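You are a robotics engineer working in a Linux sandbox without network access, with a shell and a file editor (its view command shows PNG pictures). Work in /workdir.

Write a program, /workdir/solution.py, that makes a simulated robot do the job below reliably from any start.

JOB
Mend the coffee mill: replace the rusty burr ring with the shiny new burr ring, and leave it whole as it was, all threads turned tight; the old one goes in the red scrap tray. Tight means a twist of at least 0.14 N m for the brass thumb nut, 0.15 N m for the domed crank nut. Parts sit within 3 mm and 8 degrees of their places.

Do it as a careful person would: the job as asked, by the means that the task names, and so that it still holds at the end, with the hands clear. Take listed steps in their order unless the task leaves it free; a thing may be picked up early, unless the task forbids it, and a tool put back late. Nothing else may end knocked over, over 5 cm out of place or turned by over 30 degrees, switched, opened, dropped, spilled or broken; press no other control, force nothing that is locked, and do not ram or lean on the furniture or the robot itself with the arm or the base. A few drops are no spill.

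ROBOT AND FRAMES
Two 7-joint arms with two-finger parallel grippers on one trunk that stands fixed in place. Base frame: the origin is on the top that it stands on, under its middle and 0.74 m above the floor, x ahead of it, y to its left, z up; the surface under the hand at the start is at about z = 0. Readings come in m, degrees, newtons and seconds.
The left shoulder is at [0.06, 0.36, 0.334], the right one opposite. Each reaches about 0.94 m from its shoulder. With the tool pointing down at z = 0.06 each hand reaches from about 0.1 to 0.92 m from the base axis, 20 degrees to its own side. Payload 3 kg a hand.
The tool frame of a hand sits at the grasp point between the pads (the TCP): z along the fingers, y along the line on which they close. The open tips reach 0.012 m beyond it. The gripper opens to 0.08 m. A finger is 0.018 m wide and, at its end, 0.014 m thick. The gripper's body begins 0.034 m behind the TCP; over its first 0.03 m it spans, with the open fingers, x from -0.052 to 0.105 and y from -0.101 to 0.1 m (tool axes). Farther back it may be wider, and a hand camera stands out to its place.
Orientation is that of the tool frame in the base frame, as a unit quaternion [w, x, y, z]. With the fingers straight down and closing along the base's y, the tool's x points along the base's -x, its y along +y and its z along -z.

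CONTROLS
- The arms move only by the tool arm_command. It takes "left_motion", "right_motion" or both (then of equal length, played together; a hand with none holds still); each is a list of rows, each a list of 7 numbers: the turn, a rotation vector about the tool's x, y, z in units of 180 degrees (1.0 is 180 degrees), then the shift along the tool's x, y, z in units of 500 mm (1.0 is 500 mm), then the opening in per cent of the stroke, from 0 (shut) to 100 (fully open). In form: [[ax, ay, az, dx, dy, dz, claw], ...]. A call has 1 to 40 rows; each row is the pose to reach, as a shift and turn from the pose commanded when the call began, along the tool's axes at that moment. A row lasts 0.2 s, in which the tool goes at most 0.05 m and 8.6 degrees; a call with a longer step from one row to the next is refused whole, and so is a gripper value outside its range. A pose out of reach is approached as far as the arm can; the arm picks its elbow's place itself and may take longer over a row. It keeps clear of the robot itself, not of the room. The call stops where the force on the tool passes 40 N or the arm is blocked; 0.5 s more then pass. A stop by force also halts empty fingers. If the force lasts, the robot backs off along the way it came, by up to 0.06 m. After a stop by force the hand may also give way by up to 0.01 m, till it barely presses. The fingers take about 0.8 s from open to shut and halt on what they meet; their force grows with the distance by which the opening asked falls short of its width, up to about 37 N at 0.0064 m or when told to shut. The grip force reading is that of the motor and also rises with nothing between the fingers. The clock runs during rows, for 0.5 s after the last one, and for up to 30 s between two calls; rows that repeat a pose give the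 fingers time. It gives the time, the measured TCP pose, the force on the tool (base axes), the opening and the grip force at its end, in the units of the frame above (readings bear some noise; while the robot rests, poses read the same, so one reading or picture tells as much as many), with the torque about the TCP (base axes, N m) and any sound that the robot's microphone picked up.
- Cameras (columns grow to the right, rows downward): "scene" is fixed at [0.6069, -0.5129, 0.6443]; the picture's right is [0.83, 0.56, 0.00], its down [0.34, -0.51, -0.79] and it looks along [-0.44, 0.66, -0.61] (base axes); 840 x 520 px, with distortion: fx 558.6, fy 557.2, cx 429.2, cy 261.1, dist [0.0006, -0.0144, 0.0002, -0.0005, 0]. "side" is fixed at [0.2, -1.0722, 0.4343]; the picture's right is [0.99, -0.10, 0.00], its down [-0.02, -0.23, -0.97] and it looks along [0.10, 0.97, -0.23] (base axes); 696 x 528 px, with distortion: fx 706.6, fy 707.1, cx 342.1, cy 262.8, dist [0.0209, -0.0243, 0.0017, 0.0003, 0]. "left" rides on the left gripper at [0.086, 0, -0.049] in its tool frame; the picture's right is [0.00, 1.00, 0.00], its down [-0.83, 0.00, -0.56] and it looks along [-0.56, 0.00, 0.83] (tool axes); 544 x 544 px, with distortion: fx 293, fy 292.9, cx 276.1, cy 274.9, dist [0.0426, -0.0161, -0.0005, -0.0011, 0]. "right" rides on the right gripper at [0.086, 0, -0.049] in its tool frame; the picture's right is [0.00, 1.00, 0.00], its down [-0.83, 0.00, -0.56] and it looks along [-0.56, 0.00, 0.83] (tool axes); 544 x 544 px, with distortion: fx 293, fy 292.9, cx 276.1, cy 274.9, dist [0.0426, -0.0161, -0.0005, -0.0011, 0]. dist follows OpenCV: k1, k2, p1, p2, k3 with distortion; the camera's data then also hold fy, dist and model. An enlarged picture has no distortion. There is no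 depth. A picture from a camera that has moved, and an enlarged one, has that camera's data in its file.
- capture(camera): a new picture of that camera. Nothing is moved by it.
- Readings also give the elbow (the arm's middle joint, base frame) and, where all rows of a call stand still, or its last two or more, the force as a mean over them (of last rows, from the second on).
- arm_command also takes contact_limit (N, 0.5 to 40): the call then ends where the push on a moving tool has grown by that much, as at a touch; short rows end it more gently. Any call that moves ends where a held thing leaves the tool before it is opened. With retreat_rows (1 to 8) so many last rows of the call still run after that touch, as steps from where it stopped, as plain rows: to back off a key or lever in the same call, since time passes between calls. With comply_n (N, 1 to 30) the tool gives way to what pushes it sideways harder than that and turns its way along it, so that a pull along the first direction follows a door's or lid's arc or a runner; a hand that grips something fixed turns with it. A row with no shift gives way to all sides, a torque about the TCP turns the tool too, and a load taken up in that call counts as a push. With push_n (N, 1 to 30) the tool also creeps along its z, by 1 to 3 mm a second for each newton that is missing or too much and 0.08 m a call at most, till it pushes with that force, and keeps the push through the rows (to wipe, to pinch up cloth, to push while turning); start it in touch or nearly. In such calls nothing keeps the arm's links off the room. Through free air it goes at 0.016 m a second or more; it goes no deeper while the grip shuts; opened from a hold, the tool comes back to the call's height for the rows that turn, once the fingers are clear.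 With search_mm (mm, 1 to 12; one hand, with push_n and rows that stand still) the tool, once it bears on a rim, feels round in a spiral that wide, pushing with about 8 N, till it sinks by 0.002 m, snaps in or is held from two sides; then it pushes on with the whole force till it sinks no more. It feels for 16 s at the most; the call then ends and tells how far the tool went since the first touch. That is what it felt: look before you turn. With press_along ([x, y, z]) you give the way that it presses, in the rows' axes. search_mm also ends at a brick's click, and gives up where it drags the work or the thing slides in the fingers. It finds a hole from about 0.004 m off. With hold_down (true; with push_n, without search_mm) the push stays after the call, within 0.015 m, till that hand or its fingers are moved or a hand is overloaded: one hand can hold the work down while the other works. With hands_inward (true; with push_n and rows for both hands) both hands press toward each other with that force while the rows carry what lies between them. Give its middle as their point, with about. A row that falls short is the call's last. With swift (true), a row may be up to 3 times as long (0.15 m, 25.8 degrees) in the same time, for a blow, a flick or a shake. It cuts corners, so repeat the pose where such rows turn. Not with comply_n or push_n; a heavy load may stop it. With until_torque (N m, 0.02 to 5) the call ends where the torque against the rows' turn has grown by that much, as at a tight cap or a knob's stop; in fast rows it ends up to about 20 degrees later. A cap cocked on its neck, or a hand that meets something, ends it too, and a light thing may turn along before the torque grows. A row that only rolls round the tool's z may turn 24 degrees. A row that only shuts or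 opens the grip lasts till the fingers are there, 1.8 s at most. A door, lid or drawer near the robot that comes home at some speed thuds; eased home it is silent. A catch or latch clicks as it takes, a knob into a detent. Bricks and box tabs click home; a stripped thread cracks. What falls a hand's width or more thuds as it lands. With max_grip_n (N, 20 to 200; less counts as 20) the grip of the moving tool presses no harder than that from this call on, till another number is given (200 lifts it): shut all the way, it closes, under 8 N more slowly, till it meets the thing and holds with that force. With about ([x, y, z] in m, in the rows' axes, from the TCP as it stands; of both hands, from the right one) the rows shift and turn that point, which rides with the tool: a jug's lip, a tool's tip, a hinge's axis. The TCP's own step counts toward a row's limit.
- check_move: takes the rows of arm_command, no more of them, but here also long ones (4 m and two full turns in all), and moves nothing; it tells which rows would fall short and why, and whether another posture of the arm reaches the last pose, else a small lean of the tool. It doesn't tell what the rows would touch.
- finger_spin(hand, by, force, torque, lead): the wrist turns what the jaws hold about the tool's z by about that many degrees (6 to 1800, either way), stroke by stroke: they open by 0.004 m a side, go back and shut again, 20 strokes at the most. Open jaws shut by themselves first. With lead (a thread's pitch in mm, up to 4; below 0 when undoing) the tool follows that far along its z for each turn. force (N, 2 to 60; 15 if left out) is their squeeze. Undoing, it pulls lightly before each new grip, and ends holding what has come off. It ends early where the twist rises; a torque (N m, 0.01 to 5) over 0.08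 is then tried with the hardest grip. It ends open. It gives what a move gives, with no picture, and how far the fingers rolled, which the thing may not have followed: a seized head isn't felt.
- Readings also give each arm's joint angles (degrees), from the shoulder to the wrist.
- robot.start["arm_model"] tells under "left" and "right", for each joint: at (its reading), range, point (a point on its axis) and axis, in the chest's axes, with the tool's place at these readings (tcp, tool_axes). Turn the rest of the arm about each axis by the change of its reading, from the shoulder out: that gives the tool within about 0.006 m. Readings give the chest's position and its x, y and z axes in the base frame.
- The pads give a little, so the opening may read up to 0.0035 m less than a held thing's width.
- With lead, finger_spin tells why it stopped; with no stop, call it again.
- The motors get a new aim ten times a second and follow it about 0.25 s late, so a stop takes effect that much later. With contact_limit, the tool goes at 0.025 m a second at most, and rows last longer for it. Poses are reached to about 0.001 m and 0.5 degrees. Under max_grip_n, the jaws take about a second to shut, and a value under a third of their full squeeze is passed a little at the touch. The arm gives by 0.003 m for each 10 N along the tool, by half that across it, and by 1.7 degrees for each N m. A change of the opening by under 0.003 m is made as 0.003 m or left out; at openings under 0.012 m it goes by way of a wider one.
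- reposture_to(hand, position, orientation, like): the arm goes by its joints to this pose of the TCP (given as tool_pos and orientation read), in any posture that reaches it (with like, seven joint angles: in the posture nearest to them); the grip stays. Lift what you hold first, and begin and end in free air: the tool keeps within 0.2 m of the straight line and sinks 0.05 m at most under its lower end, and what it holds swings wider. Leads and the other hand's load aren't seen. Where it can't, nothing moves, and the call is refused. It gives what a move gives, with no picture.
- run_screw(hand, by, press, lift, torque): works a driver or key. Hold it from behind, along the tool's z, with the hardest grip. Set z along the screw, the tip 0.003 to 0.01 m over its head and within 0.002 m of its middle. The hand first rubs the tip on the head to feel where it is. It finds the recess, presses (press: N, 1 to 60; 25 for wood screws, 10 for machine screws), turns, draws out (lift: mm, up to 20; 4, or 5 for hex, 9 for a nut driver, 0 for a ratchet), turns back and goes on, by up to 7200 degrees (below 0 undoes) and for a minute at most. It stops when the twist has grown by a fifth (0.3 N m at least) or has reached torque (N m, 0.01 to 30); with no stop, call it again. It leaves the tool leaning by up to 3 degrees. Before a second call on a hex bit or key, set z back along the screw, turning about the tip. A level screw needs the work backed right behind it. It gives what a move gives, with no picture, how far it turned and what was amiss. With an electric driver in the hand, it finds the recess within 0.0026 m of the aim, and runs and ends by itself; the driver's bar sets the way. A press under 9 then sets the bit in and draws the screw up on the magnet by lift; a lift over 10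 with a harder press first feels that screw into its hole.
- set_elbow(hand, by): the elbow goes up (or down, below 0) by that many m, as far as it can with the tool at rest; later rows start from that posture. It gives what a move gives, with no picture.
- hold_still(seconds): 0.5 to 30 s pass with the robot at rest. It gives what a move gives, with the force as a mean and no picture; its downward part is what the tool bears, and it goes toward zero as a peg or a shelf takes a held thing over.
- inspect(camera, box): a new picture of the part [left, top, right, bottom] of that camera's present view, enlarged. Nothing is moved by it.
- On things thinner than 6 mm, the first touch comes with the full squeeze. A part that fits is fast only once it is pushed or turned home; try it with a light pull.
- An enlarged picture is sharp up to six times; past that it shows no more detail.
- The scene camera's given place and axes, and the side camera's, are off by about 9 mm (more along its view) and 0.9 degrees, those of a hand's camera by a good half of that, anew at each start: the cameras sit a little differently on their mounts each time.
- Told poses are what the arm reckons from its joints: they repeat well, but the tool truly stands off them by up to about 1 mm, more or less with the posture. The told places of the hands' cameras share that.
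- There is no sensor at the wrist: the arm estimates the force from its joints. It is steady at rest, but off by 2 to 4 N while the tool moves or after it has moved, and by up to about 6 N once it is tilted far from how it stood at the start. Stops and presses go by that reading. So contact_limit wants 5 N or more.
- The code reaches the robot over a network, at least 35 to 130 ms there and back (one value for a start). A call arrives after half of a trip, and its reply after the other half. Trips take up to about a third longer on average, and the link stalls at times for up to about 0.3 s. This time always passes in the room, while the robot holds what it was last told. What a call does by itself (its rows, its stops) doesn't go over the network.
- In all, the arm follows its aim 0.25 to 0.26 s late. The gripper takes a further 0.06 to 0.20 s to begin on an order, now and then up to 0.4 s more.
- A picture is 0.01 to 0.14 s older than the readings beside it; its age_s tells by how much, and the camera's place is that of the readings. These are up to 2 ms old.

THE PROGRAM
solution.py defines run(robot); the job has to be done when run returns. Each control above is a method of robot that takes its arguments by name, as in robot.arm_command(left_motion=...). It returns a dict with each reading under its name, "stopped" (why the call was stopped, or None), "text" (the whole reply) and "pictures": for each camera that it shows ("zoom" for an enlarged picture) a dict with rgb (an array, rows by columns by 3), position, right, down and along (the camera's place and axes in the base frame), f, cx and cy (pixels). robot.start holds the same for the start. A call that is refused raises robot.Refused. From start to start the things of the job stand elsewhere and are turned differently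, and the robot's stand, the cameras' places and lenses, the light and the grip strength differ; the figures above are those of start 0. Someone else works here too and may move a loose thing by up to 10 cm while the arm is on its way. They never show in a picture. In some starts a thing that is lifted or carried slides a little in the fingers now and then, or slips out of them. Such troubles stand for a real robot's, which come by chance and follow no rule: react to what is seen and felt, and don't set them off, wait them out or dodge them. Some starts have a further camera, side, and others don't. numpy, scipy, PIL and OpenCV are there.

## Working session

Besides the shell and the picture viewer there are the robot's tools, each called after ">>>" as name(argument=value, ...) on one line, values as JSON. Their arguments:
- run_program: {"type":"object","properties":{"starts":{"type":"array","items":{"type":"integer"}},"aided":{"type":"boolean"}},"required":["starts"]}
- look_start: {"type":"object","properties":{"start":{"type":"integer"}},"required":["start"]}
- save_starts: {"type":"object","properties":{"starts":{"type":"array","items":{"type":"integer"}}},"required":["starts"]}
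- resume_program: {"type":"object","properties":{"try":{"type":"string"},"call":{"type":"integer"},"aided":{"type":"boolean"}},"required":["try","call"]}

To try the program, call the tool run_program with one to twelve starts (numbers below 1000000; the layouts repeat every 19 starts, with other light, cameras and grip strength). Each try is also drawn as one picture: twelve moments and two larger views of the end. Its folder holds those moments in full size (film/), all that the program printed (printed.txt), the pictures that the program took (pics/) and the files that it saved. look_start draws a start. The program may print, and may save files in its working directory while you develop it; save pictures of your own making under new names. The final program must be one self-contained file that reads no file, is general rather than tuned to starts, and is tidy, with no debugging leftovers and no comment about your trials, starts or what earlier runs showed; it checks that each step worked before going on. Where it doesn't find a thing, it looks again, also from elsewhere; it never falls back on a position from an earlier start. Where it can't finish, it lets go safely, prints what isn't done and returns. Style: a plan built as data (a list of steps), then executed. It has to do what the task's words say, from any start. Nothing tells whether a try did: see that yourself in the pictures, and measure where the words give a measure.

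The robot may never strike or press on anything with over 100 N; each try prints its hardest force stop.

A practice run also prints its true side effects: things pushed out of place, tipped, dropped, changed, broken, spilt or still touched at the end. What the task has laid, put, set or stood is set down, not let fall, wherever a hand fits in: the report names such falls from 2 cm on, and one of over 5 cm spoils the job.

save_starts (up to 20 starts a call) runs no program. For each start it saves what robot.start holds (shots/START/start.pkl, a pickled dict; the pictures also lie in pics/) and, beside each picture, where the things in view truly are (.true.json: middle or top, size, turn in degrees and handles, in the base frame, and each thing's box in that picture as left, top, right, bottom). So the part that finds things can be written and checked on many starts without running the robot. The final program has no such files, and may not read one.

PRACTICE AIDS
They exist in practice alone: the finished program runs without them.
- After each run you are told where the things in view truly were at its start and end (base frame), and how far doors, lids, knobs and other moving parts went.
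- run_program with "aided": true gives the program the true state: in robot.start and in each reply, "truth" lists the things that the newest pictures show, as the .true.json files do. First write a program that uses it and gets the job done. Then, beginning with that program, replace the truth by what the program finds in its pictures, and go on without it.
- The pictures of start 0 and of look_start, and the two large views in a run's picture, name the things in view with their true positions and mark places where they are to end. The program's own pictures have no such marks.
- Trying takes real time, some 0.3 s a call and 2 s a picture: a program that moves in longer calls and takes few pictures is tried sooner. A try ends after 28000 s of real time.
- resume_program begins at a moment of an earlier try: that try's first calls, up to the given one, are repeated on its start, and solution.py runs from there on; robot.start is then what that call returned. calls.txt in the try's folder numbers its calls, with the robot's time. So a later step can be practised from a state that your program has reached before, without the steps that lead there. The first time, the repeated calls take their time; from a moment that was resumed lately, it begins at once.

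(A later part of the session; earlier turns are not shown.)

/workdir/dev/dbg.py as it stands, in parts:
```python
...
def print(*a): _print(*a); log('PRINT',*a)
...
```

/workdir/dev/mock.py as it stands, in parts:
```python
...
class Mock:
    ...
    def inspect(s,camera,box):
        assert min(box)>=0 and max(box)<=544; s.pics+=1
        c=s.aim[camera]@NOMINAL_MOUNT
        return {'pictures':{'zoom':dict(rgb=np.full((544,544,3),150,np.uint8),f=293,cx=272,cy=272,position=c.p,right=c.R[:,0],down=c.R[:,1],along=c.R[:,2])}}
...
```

```bash
cd /workdir && cat dev/a8_worker.py
```

```text
# ---------------------------------------------------------------- moving about

TRAVEL_HEIGHT, OVERVIEW_HEIGHT, HOVER = 0.26, 0.46, 0.06
READY = [0, -15, 0, 105, 0, 90, 0]

# inside: the part in the tool's frame; seen: the same as the last picture showed it
Load = namedtuple('Load', 'part grip inside seen')


class Pilot:
    """Gets the working arm about the table, with the other one out of its way."""

    def __init__(self, robot):
        self.arm, self.idle = self.right, self.left = Arm(robot, 'right'), Arm(robot, 'left')
        self.scene, self.planner = Scene(), Planner(self.arm.chain)
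        self.load, self.way_out = None, []

    @property
    def load_shape(self):
        return self.load.part.kind.shape.placed(self.load.inside) if self.load else Shape()

    def balls(self, width=None):
        return hand_balls(self.arm.width if width is None else width, self.load_shape)

    def stow_idle_arm(self):
        """Folds the idle arm up and turns it away from the mill."""
        idle, mill = self.idle, self.scene.mill.pose
        away = abs(bearing(idle.chain.shoulder - mill.p)) if mill else 140
        idle.fold([-np.clip(away, 100, 160), 25, 0, 50, 0, 95, 0])
        self.planner.mind(idle.chain, idle.joints)

    def change_arms(self):
        self.rise(0.4)
        self.arm.fold(READY)
        self.arm, self.idle, self.planner = self.idle, self.arm, Planner(self.idle.chain)
        self.stow_idle_arm()
        self.arm.fold(READY)

    def rise(self, height=TRAVEL_HEIGHT):
        """Backs out the way the hand came, and goes up to a height."""
        arm = self.arm
        while self.way_out:
            step = self.way_out[-1] - arm.aim.p
            if step[2] > 0.002:
                arm.approach(arm.aim.shifted(step if np.hypot(*step[:2]) > 0.02 else step * UP))
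            self.way_out.pop()
        if arm.aim.p[2] < height - 0.002:
            arm.approach(arm.aim.at_height(height))

    def ease_wrist(self):
        """Rolls the hand away from the ends of its range."""
        arm = self.arm
        back = np.degrees(arm.chain.limits[6].mean() - arm.joints[6]) * (arm.chain.axes[6] @ arm.chain.tcp.R[:, 2])
        arm.go(arm.aim @ Pose(0 * UP, turn('z', np.clip(back, -30, 30))))

    def swings(self, route):
        """Ways by the joints to a pose over a route's start, as (room, height, pose, posture), roomy and low ones first."""
        arm, chain, things, swings = self.arm, self.arm.chain, self.scene.bulk(), []
        for aside, height in product((0, 0.08), TRAVEL_HEIGHT + np.array([0, 0.06, 0.12, 0.18])):
            over = route.path[0].at_height(max(height, route.path[0].p[2])).shifted(aside * heading(-50))
            start, up = chain.solve(arm.aim.at_height(max(height, arm.aim.p[2])), arm.joints[None])
            goal, reached = chain.solve(over, route.posture[None])
            if up[0] and reached[0]:
                swings.append((self.planner.swing_room(start[0], goal[0], self.balls(), things), height, over, goal[0]))
        return sorted(swings, key=lambda swing: 0.05 * swing[1] - min(swing[0], 0.027))

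    def travel(self, route):
        """Goes up, over the things and to the first pose of a route; a wide swing is made in stages."""
        arm = self.arm
        self.rise()
        for stages in (1, 3):
            swings = self.swings(route)
            for _, height, over, posture in swings if stages == 1 else [swing for swing in swings[:1] if swing[0] > 0.015]:
                self.rise(height)
                stops = np.degrees(np.linspace(arm.joints, posture, stages + 1)[1:-1])
                if all(arm.fold(stop) and not arm.stopped for stop in stops) and arm.swing(over, posture):
                    arm.insist(not arm.stopped)
                    return arm.approach(route.path[0])
        self.rise(min(arm.aim.p[2] + 0.04, OVERVIEW_HEIGHT))
        self.ease_wrist()
        return False

    def routes(self, options, width=None, spared=(), planner=None):
        """The usable ones of some paths, best first; the hand may come close to the spared things."""
        return (planner or self.planner).routes(options, self.balls(width), self.scene.bulk(), self.scene.bulk(*spared))

    def ease(self, options, width=None, spared=(), planner=None):
        """The merit of the best of some paths."""
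        return max((route.merit for route in self.routes(options, width, spared, planner)), default=HOPELESS)

    def begin(self, options, width=None, spared=()):
        """Brings the tool to the start of the best of some paths, and gives that route."""
        for _ in range(8):
            routes = self.routes(options, width, spared)
            if not routes:
                break
            path = routes[0].path
            if self.travel(routes[0]) and self.arm.reaches(path):
                self.way_out = [pose.p for pose in path[:path.index(lowest(path))]]
                return routes[0]
            options = [(drawback + 0.2 * (lowest(other).angle_to(lowest(path)) < 10), other, choice)
                       for drawback, other, choice in options if other is not path]
        raise NoWay('the hand finds no way there')


# ---------------------------------------------------------------- looking for things

OVERVIEW_PLACES = [vec(0.27, -0.15), vec(0.27, 0.19), vec(0.42, 0.0), vec(0.2, 0.03), vec(0.4, 0.36), vec(0.42, -0.36)]
GOOD_COLOUR, GOOD_EVIDENCE, SURE_EVIDENCE = 0.7, 0.27, 0.38
# A rough match is all that can be had till the camera is set up
ROUGH_MATCH, GOOD_MATCH, SURE_MATCH, GOOD_MOUNT, SURE_MOUNT = 0.2, 0.33, 0.53, 0.45, 0.55
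ROUND_ON_TABLE = ON_TABLE * [1, 1, 1, 1, 1, 0]
SEARCH_REACH = 0.07
LEDGES = (0.092, 0.144)

# score: the evidence of each picture by itself; support: how well all of them agree on the pose
Sighting = namedtuple('Sighting', 'pose score support')


def on_mill(point):
    return point[2] > 0.06


class Finder(Pilot):
    """Keeps the scene up to date with the camera of the working hand."""

    def __init__(self, robot):
        super().__init__(robot)
        self.overviews, self.bare = [], np.zeros(PLAN_GRID.shape[:2], bool)

    def go_over(self, place):
        """Holds the camera high over a place, looking down; tells whether the arm gets there."""
        try:
            self.begin([(0.004 * abs(yaw - 10) + 0.46 - height + 2 * short,
                         [tool(vec(*place[:2], height) + (0.06 - short) * heading(yaw), yaw, 22 - 140 * short)], None)
                        for yaw in range(-80, 131, 30) for height in (OVERVIEW_HEIGHT, 0.38) for short in (0, 0.15)])
        except NoWay:
            return False
        self.arm.insist(self.arm.go(self.arm.aim, None if self.load else FULL_OPENING))
        return True

    def add_overview(self, place):
        if self.go_over(place):
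            self.overviews.append(self.arm.look(load=self.load_shape))

    def in_the_way(self, thing):
        """All that may hide a thing."""
        return self.scene.bulk(thing) + self.planner.body + self.planner.own_pedestal

    def look_at(self, thing, pose=None):
        return self.arm.look((pose or self.scene.pose(thing)).out(thing.middle), 1.7 * thing.radius + 0.03, self.load_shape)

    def views_from(self, poses, look):
        views = []
        for pose in poses:
            self.arm.insist(self.arm.go(pose, rest=1))
            views.append(look())
        return views

    def best_match(self, thing, views, guesses, reach):
        """The pose near one of the guesses that the pictures bear out best, and its support."""
        shape, others = self.scene.shape(thing), self.in_the_way(thing)

        def fit(guess, reach):
            if settled(guess):
                return match(views, shape, guess, ON_TABLE if thing.kind.period else ROUND_ON_TABLE, reach, others)
            level, freedom = standing(guess.out(thing.middle)), ADRIFT if len(views) > 1 else ON_TABLE
            found, support = match(views, shape.placed(level.inv() @ guess), level, freedom, reach, others)
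            found = found @ level.inv() @ guess
            ground = TRAY_FLOOR * self.scene.in_tray(found.p)
            stands = found.tilt < 8 and abs(found.p[2] - ground) < 0.004
            return fit(righted(found).raised(ground), reach) if stands else (found, support)

        return fit(max((fit(guess, reach) for guess in guesses), key=lambda found: found[1])[0], 0.002)

    def wider_match(self, thing, views, guesses, reach):
        """The same, with a second try from shifted and turned places if the first is not convincing."""
        pose, support = self.best_match(thing, views, guesses, reach)
        if support > SURE_MATCH:
            return pose, support
        shifted = [guesses[0].shifted(0.007 * heading(way)).spun(spin) for way in range(0, 360, 90) for spin in (-6, 6)]
        turned = [guesses[0].spun(spin) for spin in range(-42, 43, 7) if not thing.small]
        return self.best_match(thing, views, [pose] + shifted + turned, 0.007)

    def guesses(self, thing, least=GOOD_COLOUR):
        """Places in the overviews that have a thing's colours."""
        period = 0 if thing.small else thing.kind.period
        found = colour_search(self.overviews, thing.kind.colours, period, self.in_the_way(thing)) if self.overviews else []
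        return [guess for score, guess in found if score > least]

    def identify(self, thing, guess):
        """Looks closely at a place and notes the thing's pose if it stands there."""
        if not self.go_over(guess.p):
            return False
        period = thing.kind.period or 360
        spins = range(0, period, 20) if thing.kind.period and thing.small else range(0, 360, period)
        if thing.met and not thing.small:
            spins = [thing.pose.yaw - guess.yaw + wrap(guess.yaw - thing.pose.yaw, period)]
        fit = self.best_match if thing.small else self.wider_match
        pose, support = fit(thing, [self.look_at(thing, guess)], [guess.spun(spin) for spin in spins], 0.007)
        if support > (ROUGH_MATCH if self.arm.mount is NOMINAL_MOUNT else GOOD_MATCH):
            thing.pose, thing.known, thing.met = pose, True, True
        return thing.known

    def seek(self, thing, afresh):
        """Searches for an upright thing: over the place where it last was, then from other places."""
        if afresh:
            self.overviews = []
        if thing.met and self.identify(thing, thing.pose):
            return
        for place in [None] * (not afresh) + ([thing.pose.p] if thing.pose else []) + OVERVIEW_PLACES:
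            if place is not None:
                self.add_overview(place)
            if any(self.identify(thing, guess) for guess in self.guesses(thing)):
                return

    def find(self, thing, afresh=True):
        thing.known = False
        if not thing.astray:
            self.seek(thing, afresh)
        if not thing.known and thing.met and thing.kind.fallen:
            self.hunt(thing)
        if not thing.known:
            raise Trouble(f'the {thing.name} was not found')

    def measure(self, thing, poses):
        """Looks at a thing from some poses and notes where exactly it is; it has to be about where it was believed."""
        views, believed = self.views_from(poses, partial(self.look_at, thing)), thing.pose
        if thing.small and all(self.in_the_way(thing).hides(believed.out([thing.middle]), view.camera.p)[0] for view in views):
            return
        pose, support = self.wider_match(thing, views, [believed], 0.005)
        thing.known = support > GOOD_MATCH
        if thing.kind.fallen and support < SURE_MATCH:
            score = evidence(views, thing.kind.shape.placed(pose), self.in_the_way(thing))
            other = self.locate(thing, views, believed.out(thing.middle), 0.015)
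            if other.score > GOOD_EVIDENCE and other.score + other.support > score + support + 0.15:
                pose, thing.known = other.pose, True
            elif thing.astray:
                thing.known = score > 0.6 * GOOD_EVIDENCE and thing.known
        if not thing.known:
            raise Trouble(f'the {thing.name} is not where it was')
        thing.pose, thing.astray = pose, not settled(pose)
        if np.linalg.norm(pose.p - believed.p) > 0.008 or pose.angle_to(believed) > 12 or settled(pose) != settled(believed):
            raise Trouble(f'the {thing.name} has moved')

    # ---- parts that have fallen

    def resting_places(self, part, spot, reach):
        """Patches of points round a spot, on the table or up on the mill, each with a way in which a part could lie there."""
        others, step = self.in_the_way(part), part.radius / 10
        offsets = np.arange(-reach, reach + step, step)
        strips = np.array_split(offsets, 1 + len(offsets) // 24)
        for xs, ys, level in product(strips, strips, LEDGES if on_mill(spot) else [0]):
            points = layer(spot[:2] + list(product(xs, ys)), level)
            points[:, 2] += TRAY_FLOOR * self.scene.in_tray(points)
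            borne = (others.distance(points - 0.005 * UP) < 0.006) | (not level)
            points = points[borne & (others.distance(points + 0.01 * UP) > 0.004)]
            for tip, roll in [(0, 0), *part.kind.fallen.rests] if len(points) else []:
                yield points, part.laid(turn('y', tip) @ turn('z', roll))
        if on_mill(spot):
            near = np.arange(-0.006, 0.0061, 0.002)
            yield (self.scene.mill.pose @ part.seat).out(list(product(near, near, np.arange(0, 0.021, 0.002)))), SQUARELY

    def locate(self, part, views, spot, reach):
        """The likeliest sighting of a part round a spot, however it lies."""
        shape, others, step, rough, found = part.kind.shape, self.in_the_way(part), part.radius / 10, [], []
        for points, laid in self.resting_places(part, spot, reach):
            yaws = range(0, 360, 10) if part.kind.period or 1 < laid.tilt < 179 else [0]
            score, place = edge_scan(views, shape.placed(laid), points, yaws, step)
            rough.append((score, place @ laid))
        guesses = [guess for _, guess in sorted(rough, key=lambda item: -item[0])[:8]]
        for guess in guesses + [guess.raised(0.005) for guess in guesses if settled(guess)]:
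            pose, support = self.best_match(part, views, [guess], 2 * step)
            corners, ground = pose.out(shape.corners), TRAY_FLOOR * self.scene.in_tray(pose.p)
            floats = corners[:, 2].min() > ground + 0.0035 and others.distance(corners).min() > 0.004
            score = evidence(views, shape.placed(pose), others) - 0.1 * floats
            found.append(Sighting(part.least_turned(pose), score, support))
        return max(found, default=Sighting(None, 0.0, 0.0),
                   key=lambda seen: seen.score + seen.support + 0.08 * settled(seen.pose))

    def views_round(self, part, spot):
        """Two slanting pictures of the ground round a spot, from sides on which little hides it."""
        others, options = self.in_the_way(part), []
        probes = spot + layer(np.r_[disc(0.02, 6), disc(0.05, 10)], 0.01)
        probes = probes[others.distance(probes) > 0]
        for back, first, (drawback, apart) in product((0.12, 0.04), range(0, 360, 30), ((0, 90), (0.1, 60), (0.5, 30))):
            path = [tool(spot * [1, 1, 0.5] + TRAVEL_HEIGHT * UP - back * heading(yaw), yaw) for yaw in (first, first + apart)]
            hidden = sum(others.hides(probes, (pose @ self.arm.mount).p).sum() for pose in path)
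            options.append((drawback + 3 * (0.12 - back) + 0.15 * hidden, path, None))
        path = self.begin(options, FULL_OPENING).path
        self.arm.insist(self.arm.grip(FULL_OPENING))
        return self.views_from(path, partial(self.arm.look, spot, 2 * (SEARCH_REACH + part.radius)))

    def spots_to_search(self, part):
        """Where a lost part may be: on the mill or under the place of its fall, where its colours show, or farther round."""
        mill, lost_at = self.scene.mill.pose.p, part.pose.out(part.middle) * [1, 1, 0]
        if level_gap(lost_at, mill) < 0.13 and on_mill(part.pose.p):
            yield mill + 0.11 * UP
        yield lost_at
        self.overviews = []
        for place in [lost_at] + OVERVIEW_PLACES[:2]:
            self.add_overview(place)
        yield from [guess.out(part.middle) * [1, 1, 0] for guess in self.guesses(part, 0.5)]
        rounds = 1 + part.vain_hunts % 3
        spots = [lost_at + 0.12 * rounds * heading(way) for way in range(0, 360, 60 // rounds)]
        yield from [spot for spot in spots if self.bare[np.linalg.norm(PLAN_GRID - spot[:2], axis=2) < SEARCH_REACH].any()]

    def hunt(self, part):
        """Searches for a part that may lie any way up, and notes how it lies if it is found."""
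        pose, score, part.astray = None, GOOD_EVIDENCE, True
        for spot in self.spots_to_search(part):
            with suppress(NoWay):
                seen = self.locate(part, self.views_round(part, spot), spot, SEARCH_REACH)
                pose, score = (seen.pose, seen.score) if seen.score > score else (pose, score)
            if score > SURE_EVIDENCE:
                break
        part.vain_hunts = 0 if pose else part.vain_hunts + 1
        if pose:
            part.pose, part.known = pose, True
            off = (self.scene.mill.pose @ part.seat).inv() @ pose
            if np.hypot(*off.p[:2]) < 0.011 and -0.004 < off.p[2] < (0.009 if part.kind.thread else 0.025) and off.tilt < 20:
                part.note_perch(off)

    # ---- the first look round

    def crank_support(self, views, pose):
        """How well the pictures show the crank where a mill with this pose has it."""
        seat = pose @ self.scene.things['crank'].seat
        return max(match(views, CRANK, seat.spun(play), ON_SEAT, 0.003)[1] for play in (-6, 0, 6))

    def calibrate(self):
        """Finds how the camera sits on the hand from three views of the whole mill."""
        arm, mill = self.arm, self.scene.mill
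        facing, options = bearing(mill.pose.p - arm.chain.shoulder), []
        for first, step, height, beyond in product(range(-90, 61, 30), (70, 50), (0.24, 0.29), (0, 0.07)):
            path = [tool(mill.pose.p + height * UP + beyond * heading(facing), facing + first + i * step) for i in range(3)]
            options.append((0.002 * abs(first + 30) + 0.01 * (70 - step) + 2 * (height - 0.24) + 10 * beyond, path, None))
        views = self.views_from(self.begin(options).path, partial(arm.look, mill.pose.p + 0.12 * UP, 0.23))
        shape, fits = self.scene.shape(mill), []
        for shift in [0 * UP] + [reach * heading(way) for reach in (0.008, 0.016) for way in range(0, 360, 60)]:
            for spin in range(0, 360, 90) if arm is self.right else [0]:
                pose = mill.pose.shifted(shift).spun(spin)
                for view in views:
                    view.mount = NOMINAL_MOUNT
                for reach in (0.024, 0.012, 0.004):
                    pose, support = match(views, shape, pose, ON_TABLE, reach, mount_play=MOUNT_PLAY)
                fits.append((support, pose, views[0].mount))
            support, pose, mount = max(fits, key=lambda fit: fit[0])
            if support > SURE_MOUNT:
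                break
        if support < GOOD_MOUNT:
            raise Trouble('the camera could not be set up on the mill')
        for holder in [arm, *views]:
            holder.mount = mount
        if arm is self.right:
            mill.pose = max(pose, pose.spun(180), key=partial(self.crank_support, views))

    def survey(self):
        """Puts the left arm away, finds the things and sets up the camera."""
        scene = self.scene
        if not self.overviews:
            self.idle.go(self.idle.aim.raised(0.06))
            self.rise(0.44)
            self.stow_idle_arm()
        self.overviews, scene.mill.met = [], False
        for place in OVERVIEW_PLACES:
            self.add_overview(place)
            for thing in (scene.mill, scene.leaflet):
                thing.pose = (self.guesses(thing) or [None])[0]
            if len(self.overviews) > 1 and scene.mill.pose and scene.leaflet.pose:
                break
        self.find(scene.mill, afresh=False)
        self.stow_idle_arm()
        self.calibrate()
        scene.mill_home = scene.mill.pose
        for view in self.overviews:
            view.mount = self.arm.mount
            bare = (colour_maps(view)['bare'] > 0.5) & ~covered(view, view.hand)
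            pixels = view.pixels(np.dstack([PLAN_GRID, np.zeros(self.bare.shape)])).astype(np.float32)
            self.bare |= cv2.remap(bare.astype(np.uint8), pixels, None, cv2.INTER_NEAREST) > 0
        scene.leaflet.pose = (self.guesses(scene.leaflet) or [scene.leaflet.pose])[0]
        self.find(scene.tray, afresh=False)
        self.find(scene.things['new burr ring'], afresh=False)
```

```bash
cd /workdir && cat dev/a6_arm.py dev/a7_things.py; cat dev/dbg.py
```

```text
# ---------------------------------------------------------------- driving an arm

ROW_SHIFT, ROW_TURN, ROW_ROLL, MAX_ROWS, FULL_OPENING = 0.04, 8.0, 23.9, 40, 0.08


class Trouble(Exception):
    """A step did not go as planned."""


class NoWay(Trouble):
    """The arm can't get where it should."""


class Arm:
    """One arm: its last readings, the pose it was last told (aim), its moves and its camera."""

    def __init__(self, robot, side):
        self.robot, self.side, self.chain = robot, side, Chain(robot.start, side)
        self.note(robot.start)
        self.aim, self.opening, self.mount = self.pose, min(self.width, FULL_OPENING), NOMINAL_MOUNT
        self.lens = robot.start['pictures'][side]

    def note(self, reply):
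        w, x, y, z = reply[self.side + '_orientation']
        self.pose = Pose(reply[self.side + '_tool_pos'], Rotation.from_quat([x, y, z, w]).as_matrix())
        self.joints = np.radians(reply[self.side + '_joint angles'])
        self.width = reply[self.side + '_gripper_width']
        self.force = np.array(reply[self.side + '_ft_force'])
        self.torque = np.array(reply[self.side + '_wrist_torque'])
        self.stopped = reply.get('stopped') or ('out of reach' if 'out of reach' in reply.get('text', '') else None)

    @property
    def sag(self):
        """How far the tool stands above (or below) its aim."""
        return self.pose.p[2] - self.aim.p[2]

    def rows(self, path):
        rows, turned = [], np.zeros(3)
        for pose, opening in path:
            local = self.aim.inv() @ pose
            shortest = rotvec(local.R) / np.pi
            turned = min(shortest, shortest - 2 * unit(shortest), key=lambda way, last=turned: np.linalg.norm(way - last))
            rows.append([*turned.tolist(), *(local.p / 0.5).tolist(), float(100 * min(opening / FULL_OPENING, 1))])
        return {self.side + '_motion': rows}

    def reaches(self, poses):
        """Whether the robot says that it can pass through these poses from where it stands."""
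        return 'fall short' not in self.robot.check_move(**self.rows([(pose, self.opening) for pose in poses]))['text']

    def play(self, path, **limits):
        """Runs a list of (pose, opening) and tells whether it ran to its end."""
        for first in range(0, len(path), MAX_ROWS):
            part = path[first:first + MAX_ROWS]
            self.note(self.robot.arm_command(**self.rows(part), **limits))
            self.aim, self.opening = part[-1]
            if self.stopped:
                self.aim = self.pose
                return False
        return True

    def go(self, goal, opening=None, shift=ROW_SHIFT, rest=0, **limits):
        local = self.aim.inv() @ goal
        rolls_only = np.abs(np.r_[local.p[:2], local.R[:2, 2]]).max() < 1e-7
        poses = between(self.aim, goal, shift, ROW_ROLL if rolls_only else ROW_TURN) + [goal] * rest
        return self.play([(pose, self.opening if opening is None else opening) for pose in poses], **limits)

    def approach(self, goal):
        """Goes toward a pose as far as the arm reaches, and tells whether it got there."""
        arrived = self.go(goal)
        self.insist(arrived or self.stopped == 'out of reach')
        return arrived

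    def grip(self, opening):
        return self.play([(self.aim, opening)])

    def feel_in(self):
        """Presses the held thing down and feels round in a spiral till it sinks."""
        self.play([(self.aim, 0)] * 3, push_n=8, search_mm=3, press_along=(-self.aim.R[2]).tolist())
        self.aim = self.pose

    def resists(self, twist):
        """Whether the nut between the fingers withstands this twist (N m) in the way that tightens it."""
        self.note(self.robot.finger_spin(hand=self.side, by=12, force=60, torque=twist, lead=1000 * PITCH))
        self.aim = self.pose
        return 'torque asked' in (self.stopped or '')

    def swing(self, goal, joints):
        """Goes by the joints to a pose in free air; tells whether the robot agreed to."""
        x, y, z, w = Rotation.from_matrix(goal.R).as_quat().tolist()
        try:
            self.note(self.robot.reposture_to(hand=self.side, position=goal.p.tolist(), orientation=[w, x, y, z],
                                              like=np.degrees(joints).tolist()))
        except self.robot.Refused:
            return False
        self.aim = self.pose if self.stopped else goal
        return True

    def fold(self, degrees):
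        """Goes to these joint angles; tells whether the robot agreed to."""
        p, R, _, _ = self.chain.forward(np.radians([degrees]))
        return self.swing(Pose(p[0], R[0]), np.radians(degrees))

    def insist(self, done):
        if not done:
            raise Trouble(f'the {self.side} arm was stopped: {self.stopped}')

    def look(self, point=None, size=0.0, load=Shape()):
        """A picture of `size` m round a point, or of all that the camera sees; the load may hide some of it."""
        side = len(self.lens['rgb'])
        middle, half = np.full(2, side / 2), side / 2
        if point is not None:
            x, y, depth = (self.pose @ self.mount).into(point)
            half = np.clip(self.lens['f'] * size / 2 / max(depth, 0.02), side / 12, half)
            middle = [self.lens['cx'], self.lens['cy']] + self.lens['f'] * np.array([x, y]) / max(depth, 0.02)
        left, top = np.clip(middle - half, 0, side - 2 * half).astype(int).tolist()
        box = [left, top, left + int(2 * half), top + int(2 * half)]
        picture = self.robot.inspect(camera=self.side, box=box)['pictures']['zoom']
        return View(picture, finger_shape(self.width) + load, self.mount)


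# ---------------------------------------------------------------- the things of the job

# hold: the tool in the part's frame; fits: whether the part can go into the mill in this grip;
# slide: how far the closing fingers push the part along the tool's y
Grip = namedtuple('Grip', 'hold width drawback fits slide', defaults=[0.0, True, 0.0])
# twist: what counts as tight (N m); floor: the rise under which the hand does not follow the nut down;
# sectors: (lowest, highest) tool yaws in the mill's frame that leave room for strokes
Thread = namedtuple('Thread', 'twist floor sectors')
# How a fallen part is met. rests: the (tip, roll) in which it may lie, besides upright;
# handle: the piece by which it is taken then; point: where on that piece
Fallen = namedtuple('Fallen', 'rests handle point')
# period: the turn after which it looks the same (0: round); spins: the turns that leave it as good as it was;
# entry: how far over its seat it is clear of the spindle or stud; play: how far over it it may be let go
Kind = namedtuple('Kind', 'shape colours period spins grips entry play fallen thread', defaults=[(0,), (), 0.0, 0.0, None, None])

ANY_SPIN, SQUARELY = range(0, 360, 15), Pose(0 * UP)
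RING_KIND = Kind(
    RING, RING_COLOURS, 180, (0, 180),
    [Grip(tool(0.024 * UP + 0.006 * heading(yaw), yaw, 45), 0.044 if yaw else 0.036, 0.45 * bool(yaw)) for yaw in (0, 105, 135)],
    0.096, 0.004, Fallen([(90, roll) for roll in (15, 45, 90, 135, 165)], RING, 0.013 * UP))
HOPPER_KIND = Kind(
    HOPPER, HOPPER_COLOURS, 180, (0,), [Grip(tool(0.055 * UP, yaw), 0.0638) for yaw in ANY_SPIN],
    0.089, 0.0035, Fallen([(87, 76), (87, 90), (87, 104), (180, 0)], CUP, 0.047 * UP))
CRANK_KIND = Kind(
    CRANK, CRANK_COLOURS, 360, (0,),
    [Grip(tool(0.014 * UP, yaw), 0.0193, 0.001 * abs(yaw)) for yaw in (0, 15, -15, 180, 165, -165)],
    0.032, 0.005, Fallen([(90, 90), (90, -90)], KNOB.at(KNOB_REACH, 0), vec(KNOB_REACH, 0, 0.026)))
KNOB_GRIPS = [Grip(tool(vec(KNOB_REACH, 0, 0.029), yaw), 0.023, 0.002 * abs(wrap(yaw, 180)))
              for yaw in (0, 30, -30, 150, 180, 210)]
SPINDLE_GRIPS = [Grip(tool(0.175 * UP, yaw), 0.005) for yaw in range(0, 360, 45)]
THUMB_NUT_KIND = Kind(
    THUMB_NUT, THUMB_NUT_COLOURS, 0, ANY_SPIN, [Grip(tool(0.0135 * UP, 0), 0.0209)],
    0.018, 0.002, Fallen([(45, 0), (90, 0), (180, 0)], THUMB_NUT, 0.012 * UP),
    Thread(0.14, 0.0055, [(middle + low, middle + high) for middle in (STUD_BEARING, STUD_BEARING + 180)
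                          for low, high in product(np.linspace(-47.5, 47.5, 5), repeat=2) if low < high]))
DOME_NUT_KIND = Kind(
    DOME_NUT, DOME_NUT_COLOURS, 0, ANY_SPIN, [Grip(tool(0.0133 * UP, 0), 0.023)],
    0.018, 0.002, Fallen([(48, 0), (90, 0), (180, 0)], DOME_NUT, 0.012 * UP),
    Thread(0.15, 0.0, [(low, low + span) for span in (167, 119, 71, 47) for low in range(0, 360, 20)]))


def settled(pose):
    """Whether a thing with this pose stands upright on the table or in the tray."""
    return pose.tilt < 0.1 and pose.p[2] < TRAY_FLOOR + 1e-4


def righted(pose):
    """The pose that a leaning thing drops back into."""
    return standing(pose.p * [1, 1, 0], bearing(Rotation.align_vectors([UP], [pose.R[:, 2]])[0].apply(pose.R[:, 0])))


class Thing:
    """A thing on the table, or a part with its seat in the mill's frame.

    A part is fitted while it is on its spindle or stud, where it may stand askew or at a rise over its seat.
    It is astray from a fall till it has been seen standing upright again.
    """

    def __init__(self, name, kind, seat=None, fitted=False):
        self.name, self.kind, self.seat, self.fitted = name, kind, seat, fitted
        self.pose, self.met, self.known, self.astray = None, False, False, False
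        self.rise, self.askew, self.spurned = 0.0, SQUARELY, []
        self.shifts, self.vain_shifts, self.vain_hunts = 0, 0, 0
        corners = kind.shape.corners
        self.middle = (corners.min(0) + corners.max(0)) / 2
        self.radius = np.linalg.norm(corners - self.middle, axis=1).max()
        self.small = bool(self.radius < 0.04)

    @property
    def perch(self):
        """Its pose in the mill's frame while it is on its spindle or stud."""
        return (self.seat @ self.askew).raised(self.rise)

    @property
    def lift(self):
        """How far over its seated place the fingers take it on the mill."""
        return max(self.rise, self.kind.thread.floor) if self.kind.thread else self.rise

    def note_perch(self, off):
        """Notes that it is on its spindle or stud, at this pose against its seat."""
        yaw = wrap(off.yaw, self.kind.period) if self.kind.period else 0.0
        seated = np.hypot(*off.p[:2]) < 0.004 and off.p[2] < 0.0045 and off.tilt < 7 and abs(yaw) < 15
        self.fitted, self.astray, self.rise = True, False, 0.0 if seated else max(off.p[2], 0.001)
        self.askew = SQUARELY if seated or self.kind.thread else standing(off.p * [1, 1, 0], yaw)

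    def least_turned(self, pose):
        """Of the poses that look like this one, the one that is turned least from where it was."""
        return min((pose @ standing(0 * UP, spin) for spin in range(0, 360, self.kind.period or 360)), key=self.pose.angle_to)

    def laid(self, R):
        """The pose in which it touches the ground with these axes, its middle over the origin."""
        return Pose(-R @ self.middle * [1, 1, 0] - (self.kind.shape.corners @ R[2]).min() * UP, R)


class Scene:
    """Where the things are believed to be."""

    def __init__(self):
        self.mill = Thing('coffee mill', Kind(BOX, BOX_COLOURS, 90))
        self.tray = Thing('scrap tray', Kind(TRAY, TRAY_COLOURS, 180))
        self.leaflet = Thing('leaflet', Kind(LEAFLET, LEAFLET_COLOURS, 360))
        self.parts = [Thing('domed nut', DOME_NUT_KIND, standing(0.161 * UP), True),
                      Thing('crank', CRANK_KIND, standing(0.147 * UP), True),
                      Thing('first thumb nut', THUMB_NUT_KIND, standing(STUDS[0] + 0.095 * UP), True),
                      Thing('second thumb nut', THUMB_NUT_KIND, standing(STUDS[1] + 0.095 * UP), True),
                      Thing('hopper', HOPPER_KIND, standing(PLATE_TOP * UP, STUD_BEARING), True),
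                      Thing('rusty burr ring', RING_KIND._replace(colours=RUSTY_RING_COLOURS), standing(0.082 * UP), True),
                      Thing('new burr ring', RING_KIND, standing(0.082 * UP))]
        self.things = {thing.name: thing for thing in [self.mill, self.tray, self.leaflet] + self.parts}
        # Poses of the mill: as it was found, as it stood before it made way for a part, and where work on it went wrong
        self.mill_home, self.mill_berth, self.awkward_poses = None, None, []

    def pose(self, thing):
        return self.mill.pose @ thing.perch if thing.fitted else thing.pose

    def shape(self, thing, without=()):
        """A thing's shape in its own frame; the mill's takes in the parts that are on it."""
        parts = [part for part in self.parts if part.fitted and thing is self.mill and part not in without]
        return sum((part.kind.shape.placed(part.perch) for part in parts), thing.kind.shape)

    @property
    def loose(self):
        """The things that are not on their seats, nor in the hand, nor lost."""
        return [thing for thing in self.things.values() if thing.pose and not thing.fitted and (thing.known or not thing.astray)]

    def bulk(self, *without):
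        """The shape of all that stands on the table but for some things."""
        return sum((self.shape(thing, without).placed(thing.pose) for thing in self.loose if thing not in without), Shape())

    def in_tray(self, points):
        return (np.abs(self.tray.pose.into(points)) < [0.055, 0.04, 0.03]).all(-1)


# ---- debugging wrappers (development only)
import builtins,traceback,pickle,time,functools
_print=builtins.print
def log(*a):
    with open('log.txt','a') as f: _print(*a,file=f)
def print(*a): _print(*a); log('PRINT',*a)
_S=dict(calls=0,t=0,truth={},views=[],depth=0,robot=None,mender=None)
def _p(P): return 'None' if P is None else f'({P.p[0]:.4f},{P.p[1]:.4f},{P.p[2]:.4f}|{P.yaw:.1f},{P.tilt:.1f})'
def _d(P): return f'{(P.p*1000).round(1)}{np.degrees(rotvec(P.R)).round(1)}'
_SH={'coffee mill box':'box','shiny new burr ring':'new','rusty burr ring':'rusty','copper hopper':'hopper','mill crank':'crank','brass thumb nut':'thumb','domed crank nut':'dome','red scrap tray':'tray','leaflet':'leaf'}
class Spy:
    def __init__(s,r): s._r=r; s.start=_S['start']=r.start; s.Refused=r.Refused
    def __getattr__(s,n):
        f=getattr(s._r,n)
        def g(**k):
            try: r=f(**k)
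            except s.Refused as e: log('  REFUSED',n,str(e)[:200]); raise
            _S['calls']+=1; _S['t']=r.get('time',_S['t'])
            if n=='check_move':
                if 'fall short' in r['text']: log('  CHECK',r['text'][:260].replace('\n',' '))
                return r
            ex=' | '.join(l for l in r['text'].split('\n') if not l.startswith(('left_','right_','chest','time','head','stops so far'))).split('joints allow')[0]
            if n!='inspect':
                h='left' if 'left_motion' in k or k.get('hand')=='left' else 'right'; m=k.get(h+'_motion',[])
                log(f"    #{_S['calls']} t{_S['t']} {h[0].upper()}{n[:3]}{len(m)} p{np.round(r[h+'_tool_pos'],4).tolist()} F{r[h+'_ft_force']} Tz{r[h+'_wrist_torque'][2]} w{r[h+'_gripper_width']} g{r[h+'_gripper_force']} J{np.round(r[h+'_joint angles']).astype(int).tolist()}",r['stopped'] or '',ex[:200] if len(ex)>12 else '')
            ch=[]; seen={}
            for x in r.get('truth',[]):
                if x['name'] in _SH:
                    nm=_SH[x['name']]; seen.setdefault(nm,[]).append((x.get('centre'),x.get('yaw'),x.get('tilt')))
            for nm,v in seen.items():
                if _S['truth'].get(nm)!=v: ch.append(f'{nm}{v}'); _S['truth'][nm]=v
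            if ch: log('        T',' '.join(ch))
            return r
        return g
def _wrap(cls,name,pre=None,post=None):
    f=getattr(cls,name)
    @functools.wraps(f)
    def g(s,*a,**k):
        if _S.get('quiet'): return f(s,*a,**k)
        nm=' '.join(x.name for x in a if isinstance(x,Thing))
        if pre: log(f'  {name} {nm}',pre(s,*a,**k) if callable(pre) else '')
        t0=time.process_time(); r=f(s,*a,**k)
        if post: log(f'  ={name} {nm}',post(s,r,*a,**k))
        return r
    setattr(cls,name,g); return g
_look=Arm.look
def look(s,*a,**k):
    v=_look(s,*a,**k); v.no=_S['calls']; _S['views'].append(dict(no=v.no,width=s.width,mount=(s.mount.p,s.mount.R),truth=dict(_S['truth']))); return v
Arm.look=look
_match=match; _M=[]
def match(views,shape,pose,freedom,reach,others=Shape(),mount_play=np.zeros(6)):
    r=_match(views,shape,pose,freedom,reach,others,mount_play); nos=[v.no for v in views]; _S['best']=(nos,max(round(r[1],2),_S['best'][1] if _S.get('best',[0])[0]==nos else 0)); _S['last']=(nos,round(r[1],2)); return r
def _state():
    m=_S['mender']; return {n:dict(met=t.met,fitted=t.fitted,rise=t.rise,known=t.known,astray=t.astray,pose=t.pose and (t.pose.p,t.pose.R)) for n,t in m.scene.things.items()}
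def _rec(kind,thing,pose,**k):
    m=_S['mender']; _M.append(dict(kind=kind,name=thing.name,views=_S['last'][0],support=_S['last'][1],pose=(pose.p,pose.R),state=_state(),load=m.load and (m.load.part.name,m.load.inside.p,m.load.inside.R),**k))
    return ''
_wrap(Mender,'best_match',post=lambda s,r,t,*a:_rec('best',t,r[0])+f"{_p(r[0])} {_S['last']} was {_p(t.pose)}")
_wrap(Mender,'guesses',post=lambda s,r,t,*a:[_p(x) for x in r])
_wrap(Mender,'calibrate',True,post=lambda s,r:f"{_p(s.scene.mill.pose)} {_d(NOMINAL_MOUNT.inv()@s.arm.mount)} {_S['last']}")
_wrap(Mender,'travel',lambda s,r:f'merit {r.merit:.2f} to {_p(r.path[0])} end {_p(r.path[-1])} q{np.degrees(r.posture).round()}')
_wrap(Mender,'check_load',post=lambda s,r,*a:(_S.update(last=_S['best']) or '')+_rec('hand',s.load.part,s.load.seen)+f"{s.load.part.name} {'fresh' if a else ''} inside {_d(s.load.inside@s.load.grip.hold)} seen {_d(s.load.seen@s.load.grip.hold)} {_S['last']}")
_wrap(Arm,'resists',post=lambda s,r,t:f'{t:.3f} {r}'); _wrap(Mender,'change_arms',True)
_wrap(Mender,'lower',post=lambda s,r,g:f'err {(((s.arm.pose@s.load.inside).p-g.p)*1000).round(1)} F{s.arm.force} {s.load.part.name}')
_wrap(Mender,'confirm',post=lambda s,r,p,l:f"{_d(r)} {_S['best']}")
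_wrap(Mender,'ease_if_moved',post=lambda s,r,d,w:f'{d.round(3)} {w} {r:.2f}'); _wrap(Mender,'ease_of_taking',post=lambda s,r,p,g,*a:f'{len(g)} grips {r:.2f} {len(a)}')
_locate=Finder.locate
def locate(s,part,views,spot,reach):
    _S['quiet']=True; t0=time.process_time()
    try: r=_locate(s,part,views,spot,reach)
    finally: _S['quiet']=False
    _S['last']=([v.no for v in views],round(r[1],2))
    if r[0]: _rec('locate',part,r[0],spot=spot,reach=reach)
    log(f"  =locate {part.name} at {spot.round(3)} {_p(r[0])} mid {r[0] and r[0].out(part.middle).round(4)} {_S['last']} {time.process_time()-t0:.0f}s"); return r
Finder.locate=locate
_wrap(Arm,'feel_in',True)
for _n in ('take_off','pick_up','park','insert','unscrew','screw_down','find','recover','hunt','shift','return_mill','carry_mill'): _wrap(Mender,_n,True)
def _step(f,i):
    def g(m,*a):
        _S['mender']=m; _S['step']=i; log(f"STEP {getattr(f,'func',f).__name__} {a[0].name if a else ''} call {_S['calls']} t{_S['t']}")
        pickle.dump(_dump(m),open(f"state_{_S['calls']}.pkl",'wb'))
        return f(m,*a)
    return g
def _dump(m):
    P=lambda x:x and (x.p,x.R)
    return dict(things={n:dict(fitted=t.fitted,rise=t.rise,known=t.known,met=t.met,astray=t.astray,pose=P(t.pose)) for n,t in m.scene.things.items()},mount=P(m.right.mount),aim=P(m.arm.aim),opening=m.arm.opening,bare=np.packbits(m.bare),
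        load=m.load and (m.load.part.name,P(m.load.grip.hold),tuple(m.load.grip[1:]),P(m.load.inside),P(m.load.seen)),step=_S.get('step'),home=P(m.scene.mill_home),model={k:_S['start'][k] for k in('arm_model','chest position','chest axes')})
PLAN=[(w,_step(f,i),n) for i,(w,f,n) in enumerate(PLAN)]
_run=run
def run(robot):
    try: _run(Spy(robot))
    except Exception: print('EXC',traceback.format_exc()[-700:])
    if _S['mender']: pickle.dump(_dump(_S['mender']),open(f"state_{_S['calls']}.pkl",'wb'))
    log('END',_S['t'],_S['calls']); pickle.dump(dict(views=_S['views'],matches=_M),open('dbg.pkl','wb'))
```

```bash
cd /workdir && grep -n "THREAD_LENGTH *[,=]\|PITCH *[,=]" dev/a2_shapes.py dev/a1_frames.py; ls dev; python3 - <<'E'
import glob,re,numpy as np
# how far aside the hand ended after feel_in, in the debug logs
out=[]
for f in sorted(glob.glob('runs/0[5-8]*/*/log.txt')):
    L=open(f).read().split('\n'); last=None; part=''
    for i,l in enumerate(L):
        if l.startswith('  insert'): part=l.strip()
        m=re.search(r' p\[(.*?)\]',l) if l.startswith('    #') else None
        if l.startswith('  feel_in') and last is not None:
            for k in L[i+1:i+4]:
                mm=re.search(r' p\[(.*?)\]',k) if k.startswith('    #') else None
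                if mm:
                    p=np.array(eval('['+mm.group(1)+']')); out.append((f,part,round(1000*np.hypot(*(p-last)[:2]),1),round(1000*(p-last)[2],1))); break
        if m: last=np.array(eval('['+m.group(1)+']'))
print(len(out))
for o in out:
    if 'nut' in o[1]: print(o)
E
```

```text
dev/a2_shapes.py:103:KNOB_REACH, PITCH, THREAD_LENGTH = 0.079, 0.001, 0.006
a1_frames.py
a2_shapes.py
a3_sight.py
a4_search.py
a5_reach.py
a6_arm.py
a7_things.py
a8_worker.py
a9_mender.py
ana.py
brief.sh
dbg.py
dl.sh
drop.py
droptest.sh
ed.py
lib0.py
mk.sh
mkx.sh
mock.py
mockall.sh
mont.py
nut.sh
p1_geom.py
p2_arm.py
planmap.py
reachscan.py
res.py
sl.sh
slides.py
tw.py
v.py
vlib.py
x_lib.py
x_s3.py
0
```

```bash
cd /workdir && sed -n 262,280p dev/a9_mender.py; ls runs/076 | head -20; cat runs/076/249/printed.txt 2>/dev/null | head -30
```

```text
                return arm.insist(arm.grip(gap) and arm.go(self.on_axis(nut, start)))
        raise Trouble(f'the {nut.name} does not get tight')

    # ---- off the mill and onto it

    def take_off(self, part):
        arm = self.arm
        seat, grip, _, sweep = self.visit(part, part.kind.grips, True)
        self.close_on(part, grip, seat.raised(part.lift))
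        if part.kind.thread:
            self.unscrew(part, seat @ grip.hold, sweep)
            seat = seat.shifted((arm.aim.p - seat.p) * [1, 1, 0])
        self.take_up(part, grip, seat.spun(sweep).raised(part.rise))
        arm.insist(arm.go(arm.aim.raised(0.016), shift=0.002, contact_limit=14))
        arm.insist(arm.go(arm.aim.at_height(above_seat(part, seat @ grip.hold).p[2]), shift=0.008))

    def usable_grips(self, part):
        """The grips in which a part can be brought to its seat, each with its drawback there."""
        scene, grips = self.scene, []ls: cannot access 'runs/076': No such file or directory
```

```bash
cd /workdir && ls runs | tail -30; ls | head -30
```

```text
072_start206
072_start223
072_start30
072_start43
073_start238
073_start239
073_start240
073_start241
073_start242
073_start243
073_start244
074_start241
075_start241
076_start245
076_start246
076_start247
076_start248
076_start249
076_start250
076_start251
076_start252
076_start253
076_start254
077_start249
077_start251
077_start254
078_start249
079_start249
080_start249
081_start249
__pycache__
dev
pics
runs
shots
solution.py
start0
```

```bash
cd /workdir && python3 - <<'E'
import glob,re,numpy as np
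out=[]
for f in sorted(glob.glob('runs/0[5-8]*/log.txt')):
    L=open(f).read().split('\n'); last=None; part=''
    for i,l in enumerate(L):
        if l.startswith('  insert'): part=l.strip()
        m=re.search(r' p\[(.*?)\]',l) if l.startswith('    #') else None
        if l.startswith('  feel_in') and last is not None:
            for k in L[i+1:i+4]:
                mm=re.search(r' p\[(.*?)\]',k) if k.startswith('    #') else None
                if mm:
                    p=np.array(eval('['+mm.group(1)+']')); out.append((f,part,round(1000*np.hypot(*(p-last)[:2]),1),round(1000*(p-last)[2],1))); break
        if m: last=np.array(eval('['+m.group(1)+']'))
print(len(out))
for o in out:
    if 'nut' in o[1]: print(o)
E
cat runs/076_start249/printed.txt | head -20; cat dev/mkx.sh; head -40 dev/x_s3.py
```

```text
32
('runs/058_start74/log.txt', 'insert second thumb nut', np.float64(0.3), np.float64(-4.6))
('runs/060_start78/log.txt', 'insert first thumb nut', np.float64(4.9), np.float64(-5.1))
('runs/060_start78/log.txt', 'insert second thumb nut', np.float64(3.8), np.float64(-6.0))
('runs/060_start79/log.txt', 'insert first thumb nut', np.float64(1.6), np.float64(-5.4))
('runs/060_start81/log.txt', 'insert first thumb nut', np.float64(1.9), np.float64(-5.1))
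('runs/060_start81/log.txt', 'insert second thumb nut', np.float64(1.3), np.float64(-4.8))
('runs/060_start82/log.txt', 'insert first thumb nut', np.float64(3.1), np.float64(-4.9))
('runs/063_start101/log.txt', 'insert second thumb nut', np.float64(1.6), np.float64(-5.3))
('runs/063_start85/log.txt', 'insert second thumb nut', np.float64(3.1), np.float64(-6.1))
('runs/063_start86/log.txt', 'insert second thumb nut', np.float64(3.2), np.float64(-5.2))
('runs/072_start223/log.txt', 'insert second thumb nut', np.float64(1.1), np.float64(-5.2))
('runs/072_start43/log.txt', 'insert second thumb nut', np.float64(3.1), np.float64(-5.0))
('runs/077_start249/log.txt', 'insert second thumb nut', np.float64(1.2), np.float64(-4.6))
('runs/077_start254/log.txt', 'insert first thumb nut', np.float64(1.5), np.float64(-5.1))
To screw on the first thumb nut: the first thumb nut is not on its seat
To screw on the first thumb nut: the right arm was stopped: stopped in row 3 (right hand): the held thing left the tool; the commanded pose is now the measured one
To screw on the first thumb nut: the first thumb nut is not where it was
To screw on the first thumb nut: the first thumb nut has moved
To screw on the first thumb nut: the coffee mill is not where it was
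To screw on the first thumb nut: the first thumb nut has moved
To screw on the first thumb nut: the right arm was stopped: stopped in row 11 (right hand): the force on the tool changed by as much as was asked; the commanded pose now lies on the row's line, as far along as the tool got
To screw on the first thumb nut: the right arm was stopped: stopped in row 11 (right hand): the force on the tool changed by as much as was asked; the commanded pose now lies on the row's line, as far along as the tool got
Not done: screw on the first thumb nut; screw on the second thumb nut; stand the mill as it stood; fit the crank; screw on the domed nut; turn the crank back; tighten the domed nut; square up the crank; see that the rusty burr ring is in the tray
#!/bin/bash
# experiment build: mkx.sh main.py
cd /workdir; (cat dev/a1_frames.py dev/a2_shapes.py dev/a3_sight.py; sed -n '/^class Chain/,$p' dev/p1_geom.py; cat dev/p2_arm.py dev/x_lib.py dev/x_s3.py "$1") > solution.py; python3 -m py_compile solution.py

MT=Pose([0.08794068,-0.00361721,-0.04700645],[[-0.00458927,-0.82279115,-0.56832532],[0.99995528,-0.00847517,0.00419519],[-0.00826842,-0.56828065,0.82279325]])
leaf=standing(vec(0.49,0.045),-92)@Pose((0,-0.0965,0))
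c=vec(0.2745,0.1712); Y=-64
def look(A,X=None,half=105):
    r=zoom(A,X,half); tr(r,'box'); return View(r['pictures']['zoom'],A.width,MT)
def must(ok,A,tag='',*n):
    if not ok: show(A,'STOP '+tag,*n); raise Trouble(tag)
def locate(A,shape,pose,half=90,others=Shape(),fr=ON_TABLE,reach=0.004):
    A.go(A.aim,rest=1); v=look(A,pose.p+0.01*UP,half); P,s=match([v],shape,pose,fr,reach,others); print('   fit',P.p.round(4),round(P.yaw,1),round(P.tilt,1),round(s,2)); return P
def up_visit(A,path,tag='visit'):
    must(A.go(A.aim.at_height(max(A.aim.p[2],0.26))),A,'up'); visit(A,path,leaf,tag)
```

```bash
cd /workdir && python3 - <<'E'
exec(open('/workdir/dev/ed.py').read())
import inspect
print(inspect.signature(sub))
E
cat dev/ed.py
```

```text
(f, a, b)
def sub(f,a,b):
    f='/workdir/dev/'+f if '/' not in f else f
    s=open(f).read(); assert s.count(a)==1,(f,a,s.count(a)); open(f,'w').write(s.replace(a,b))
```

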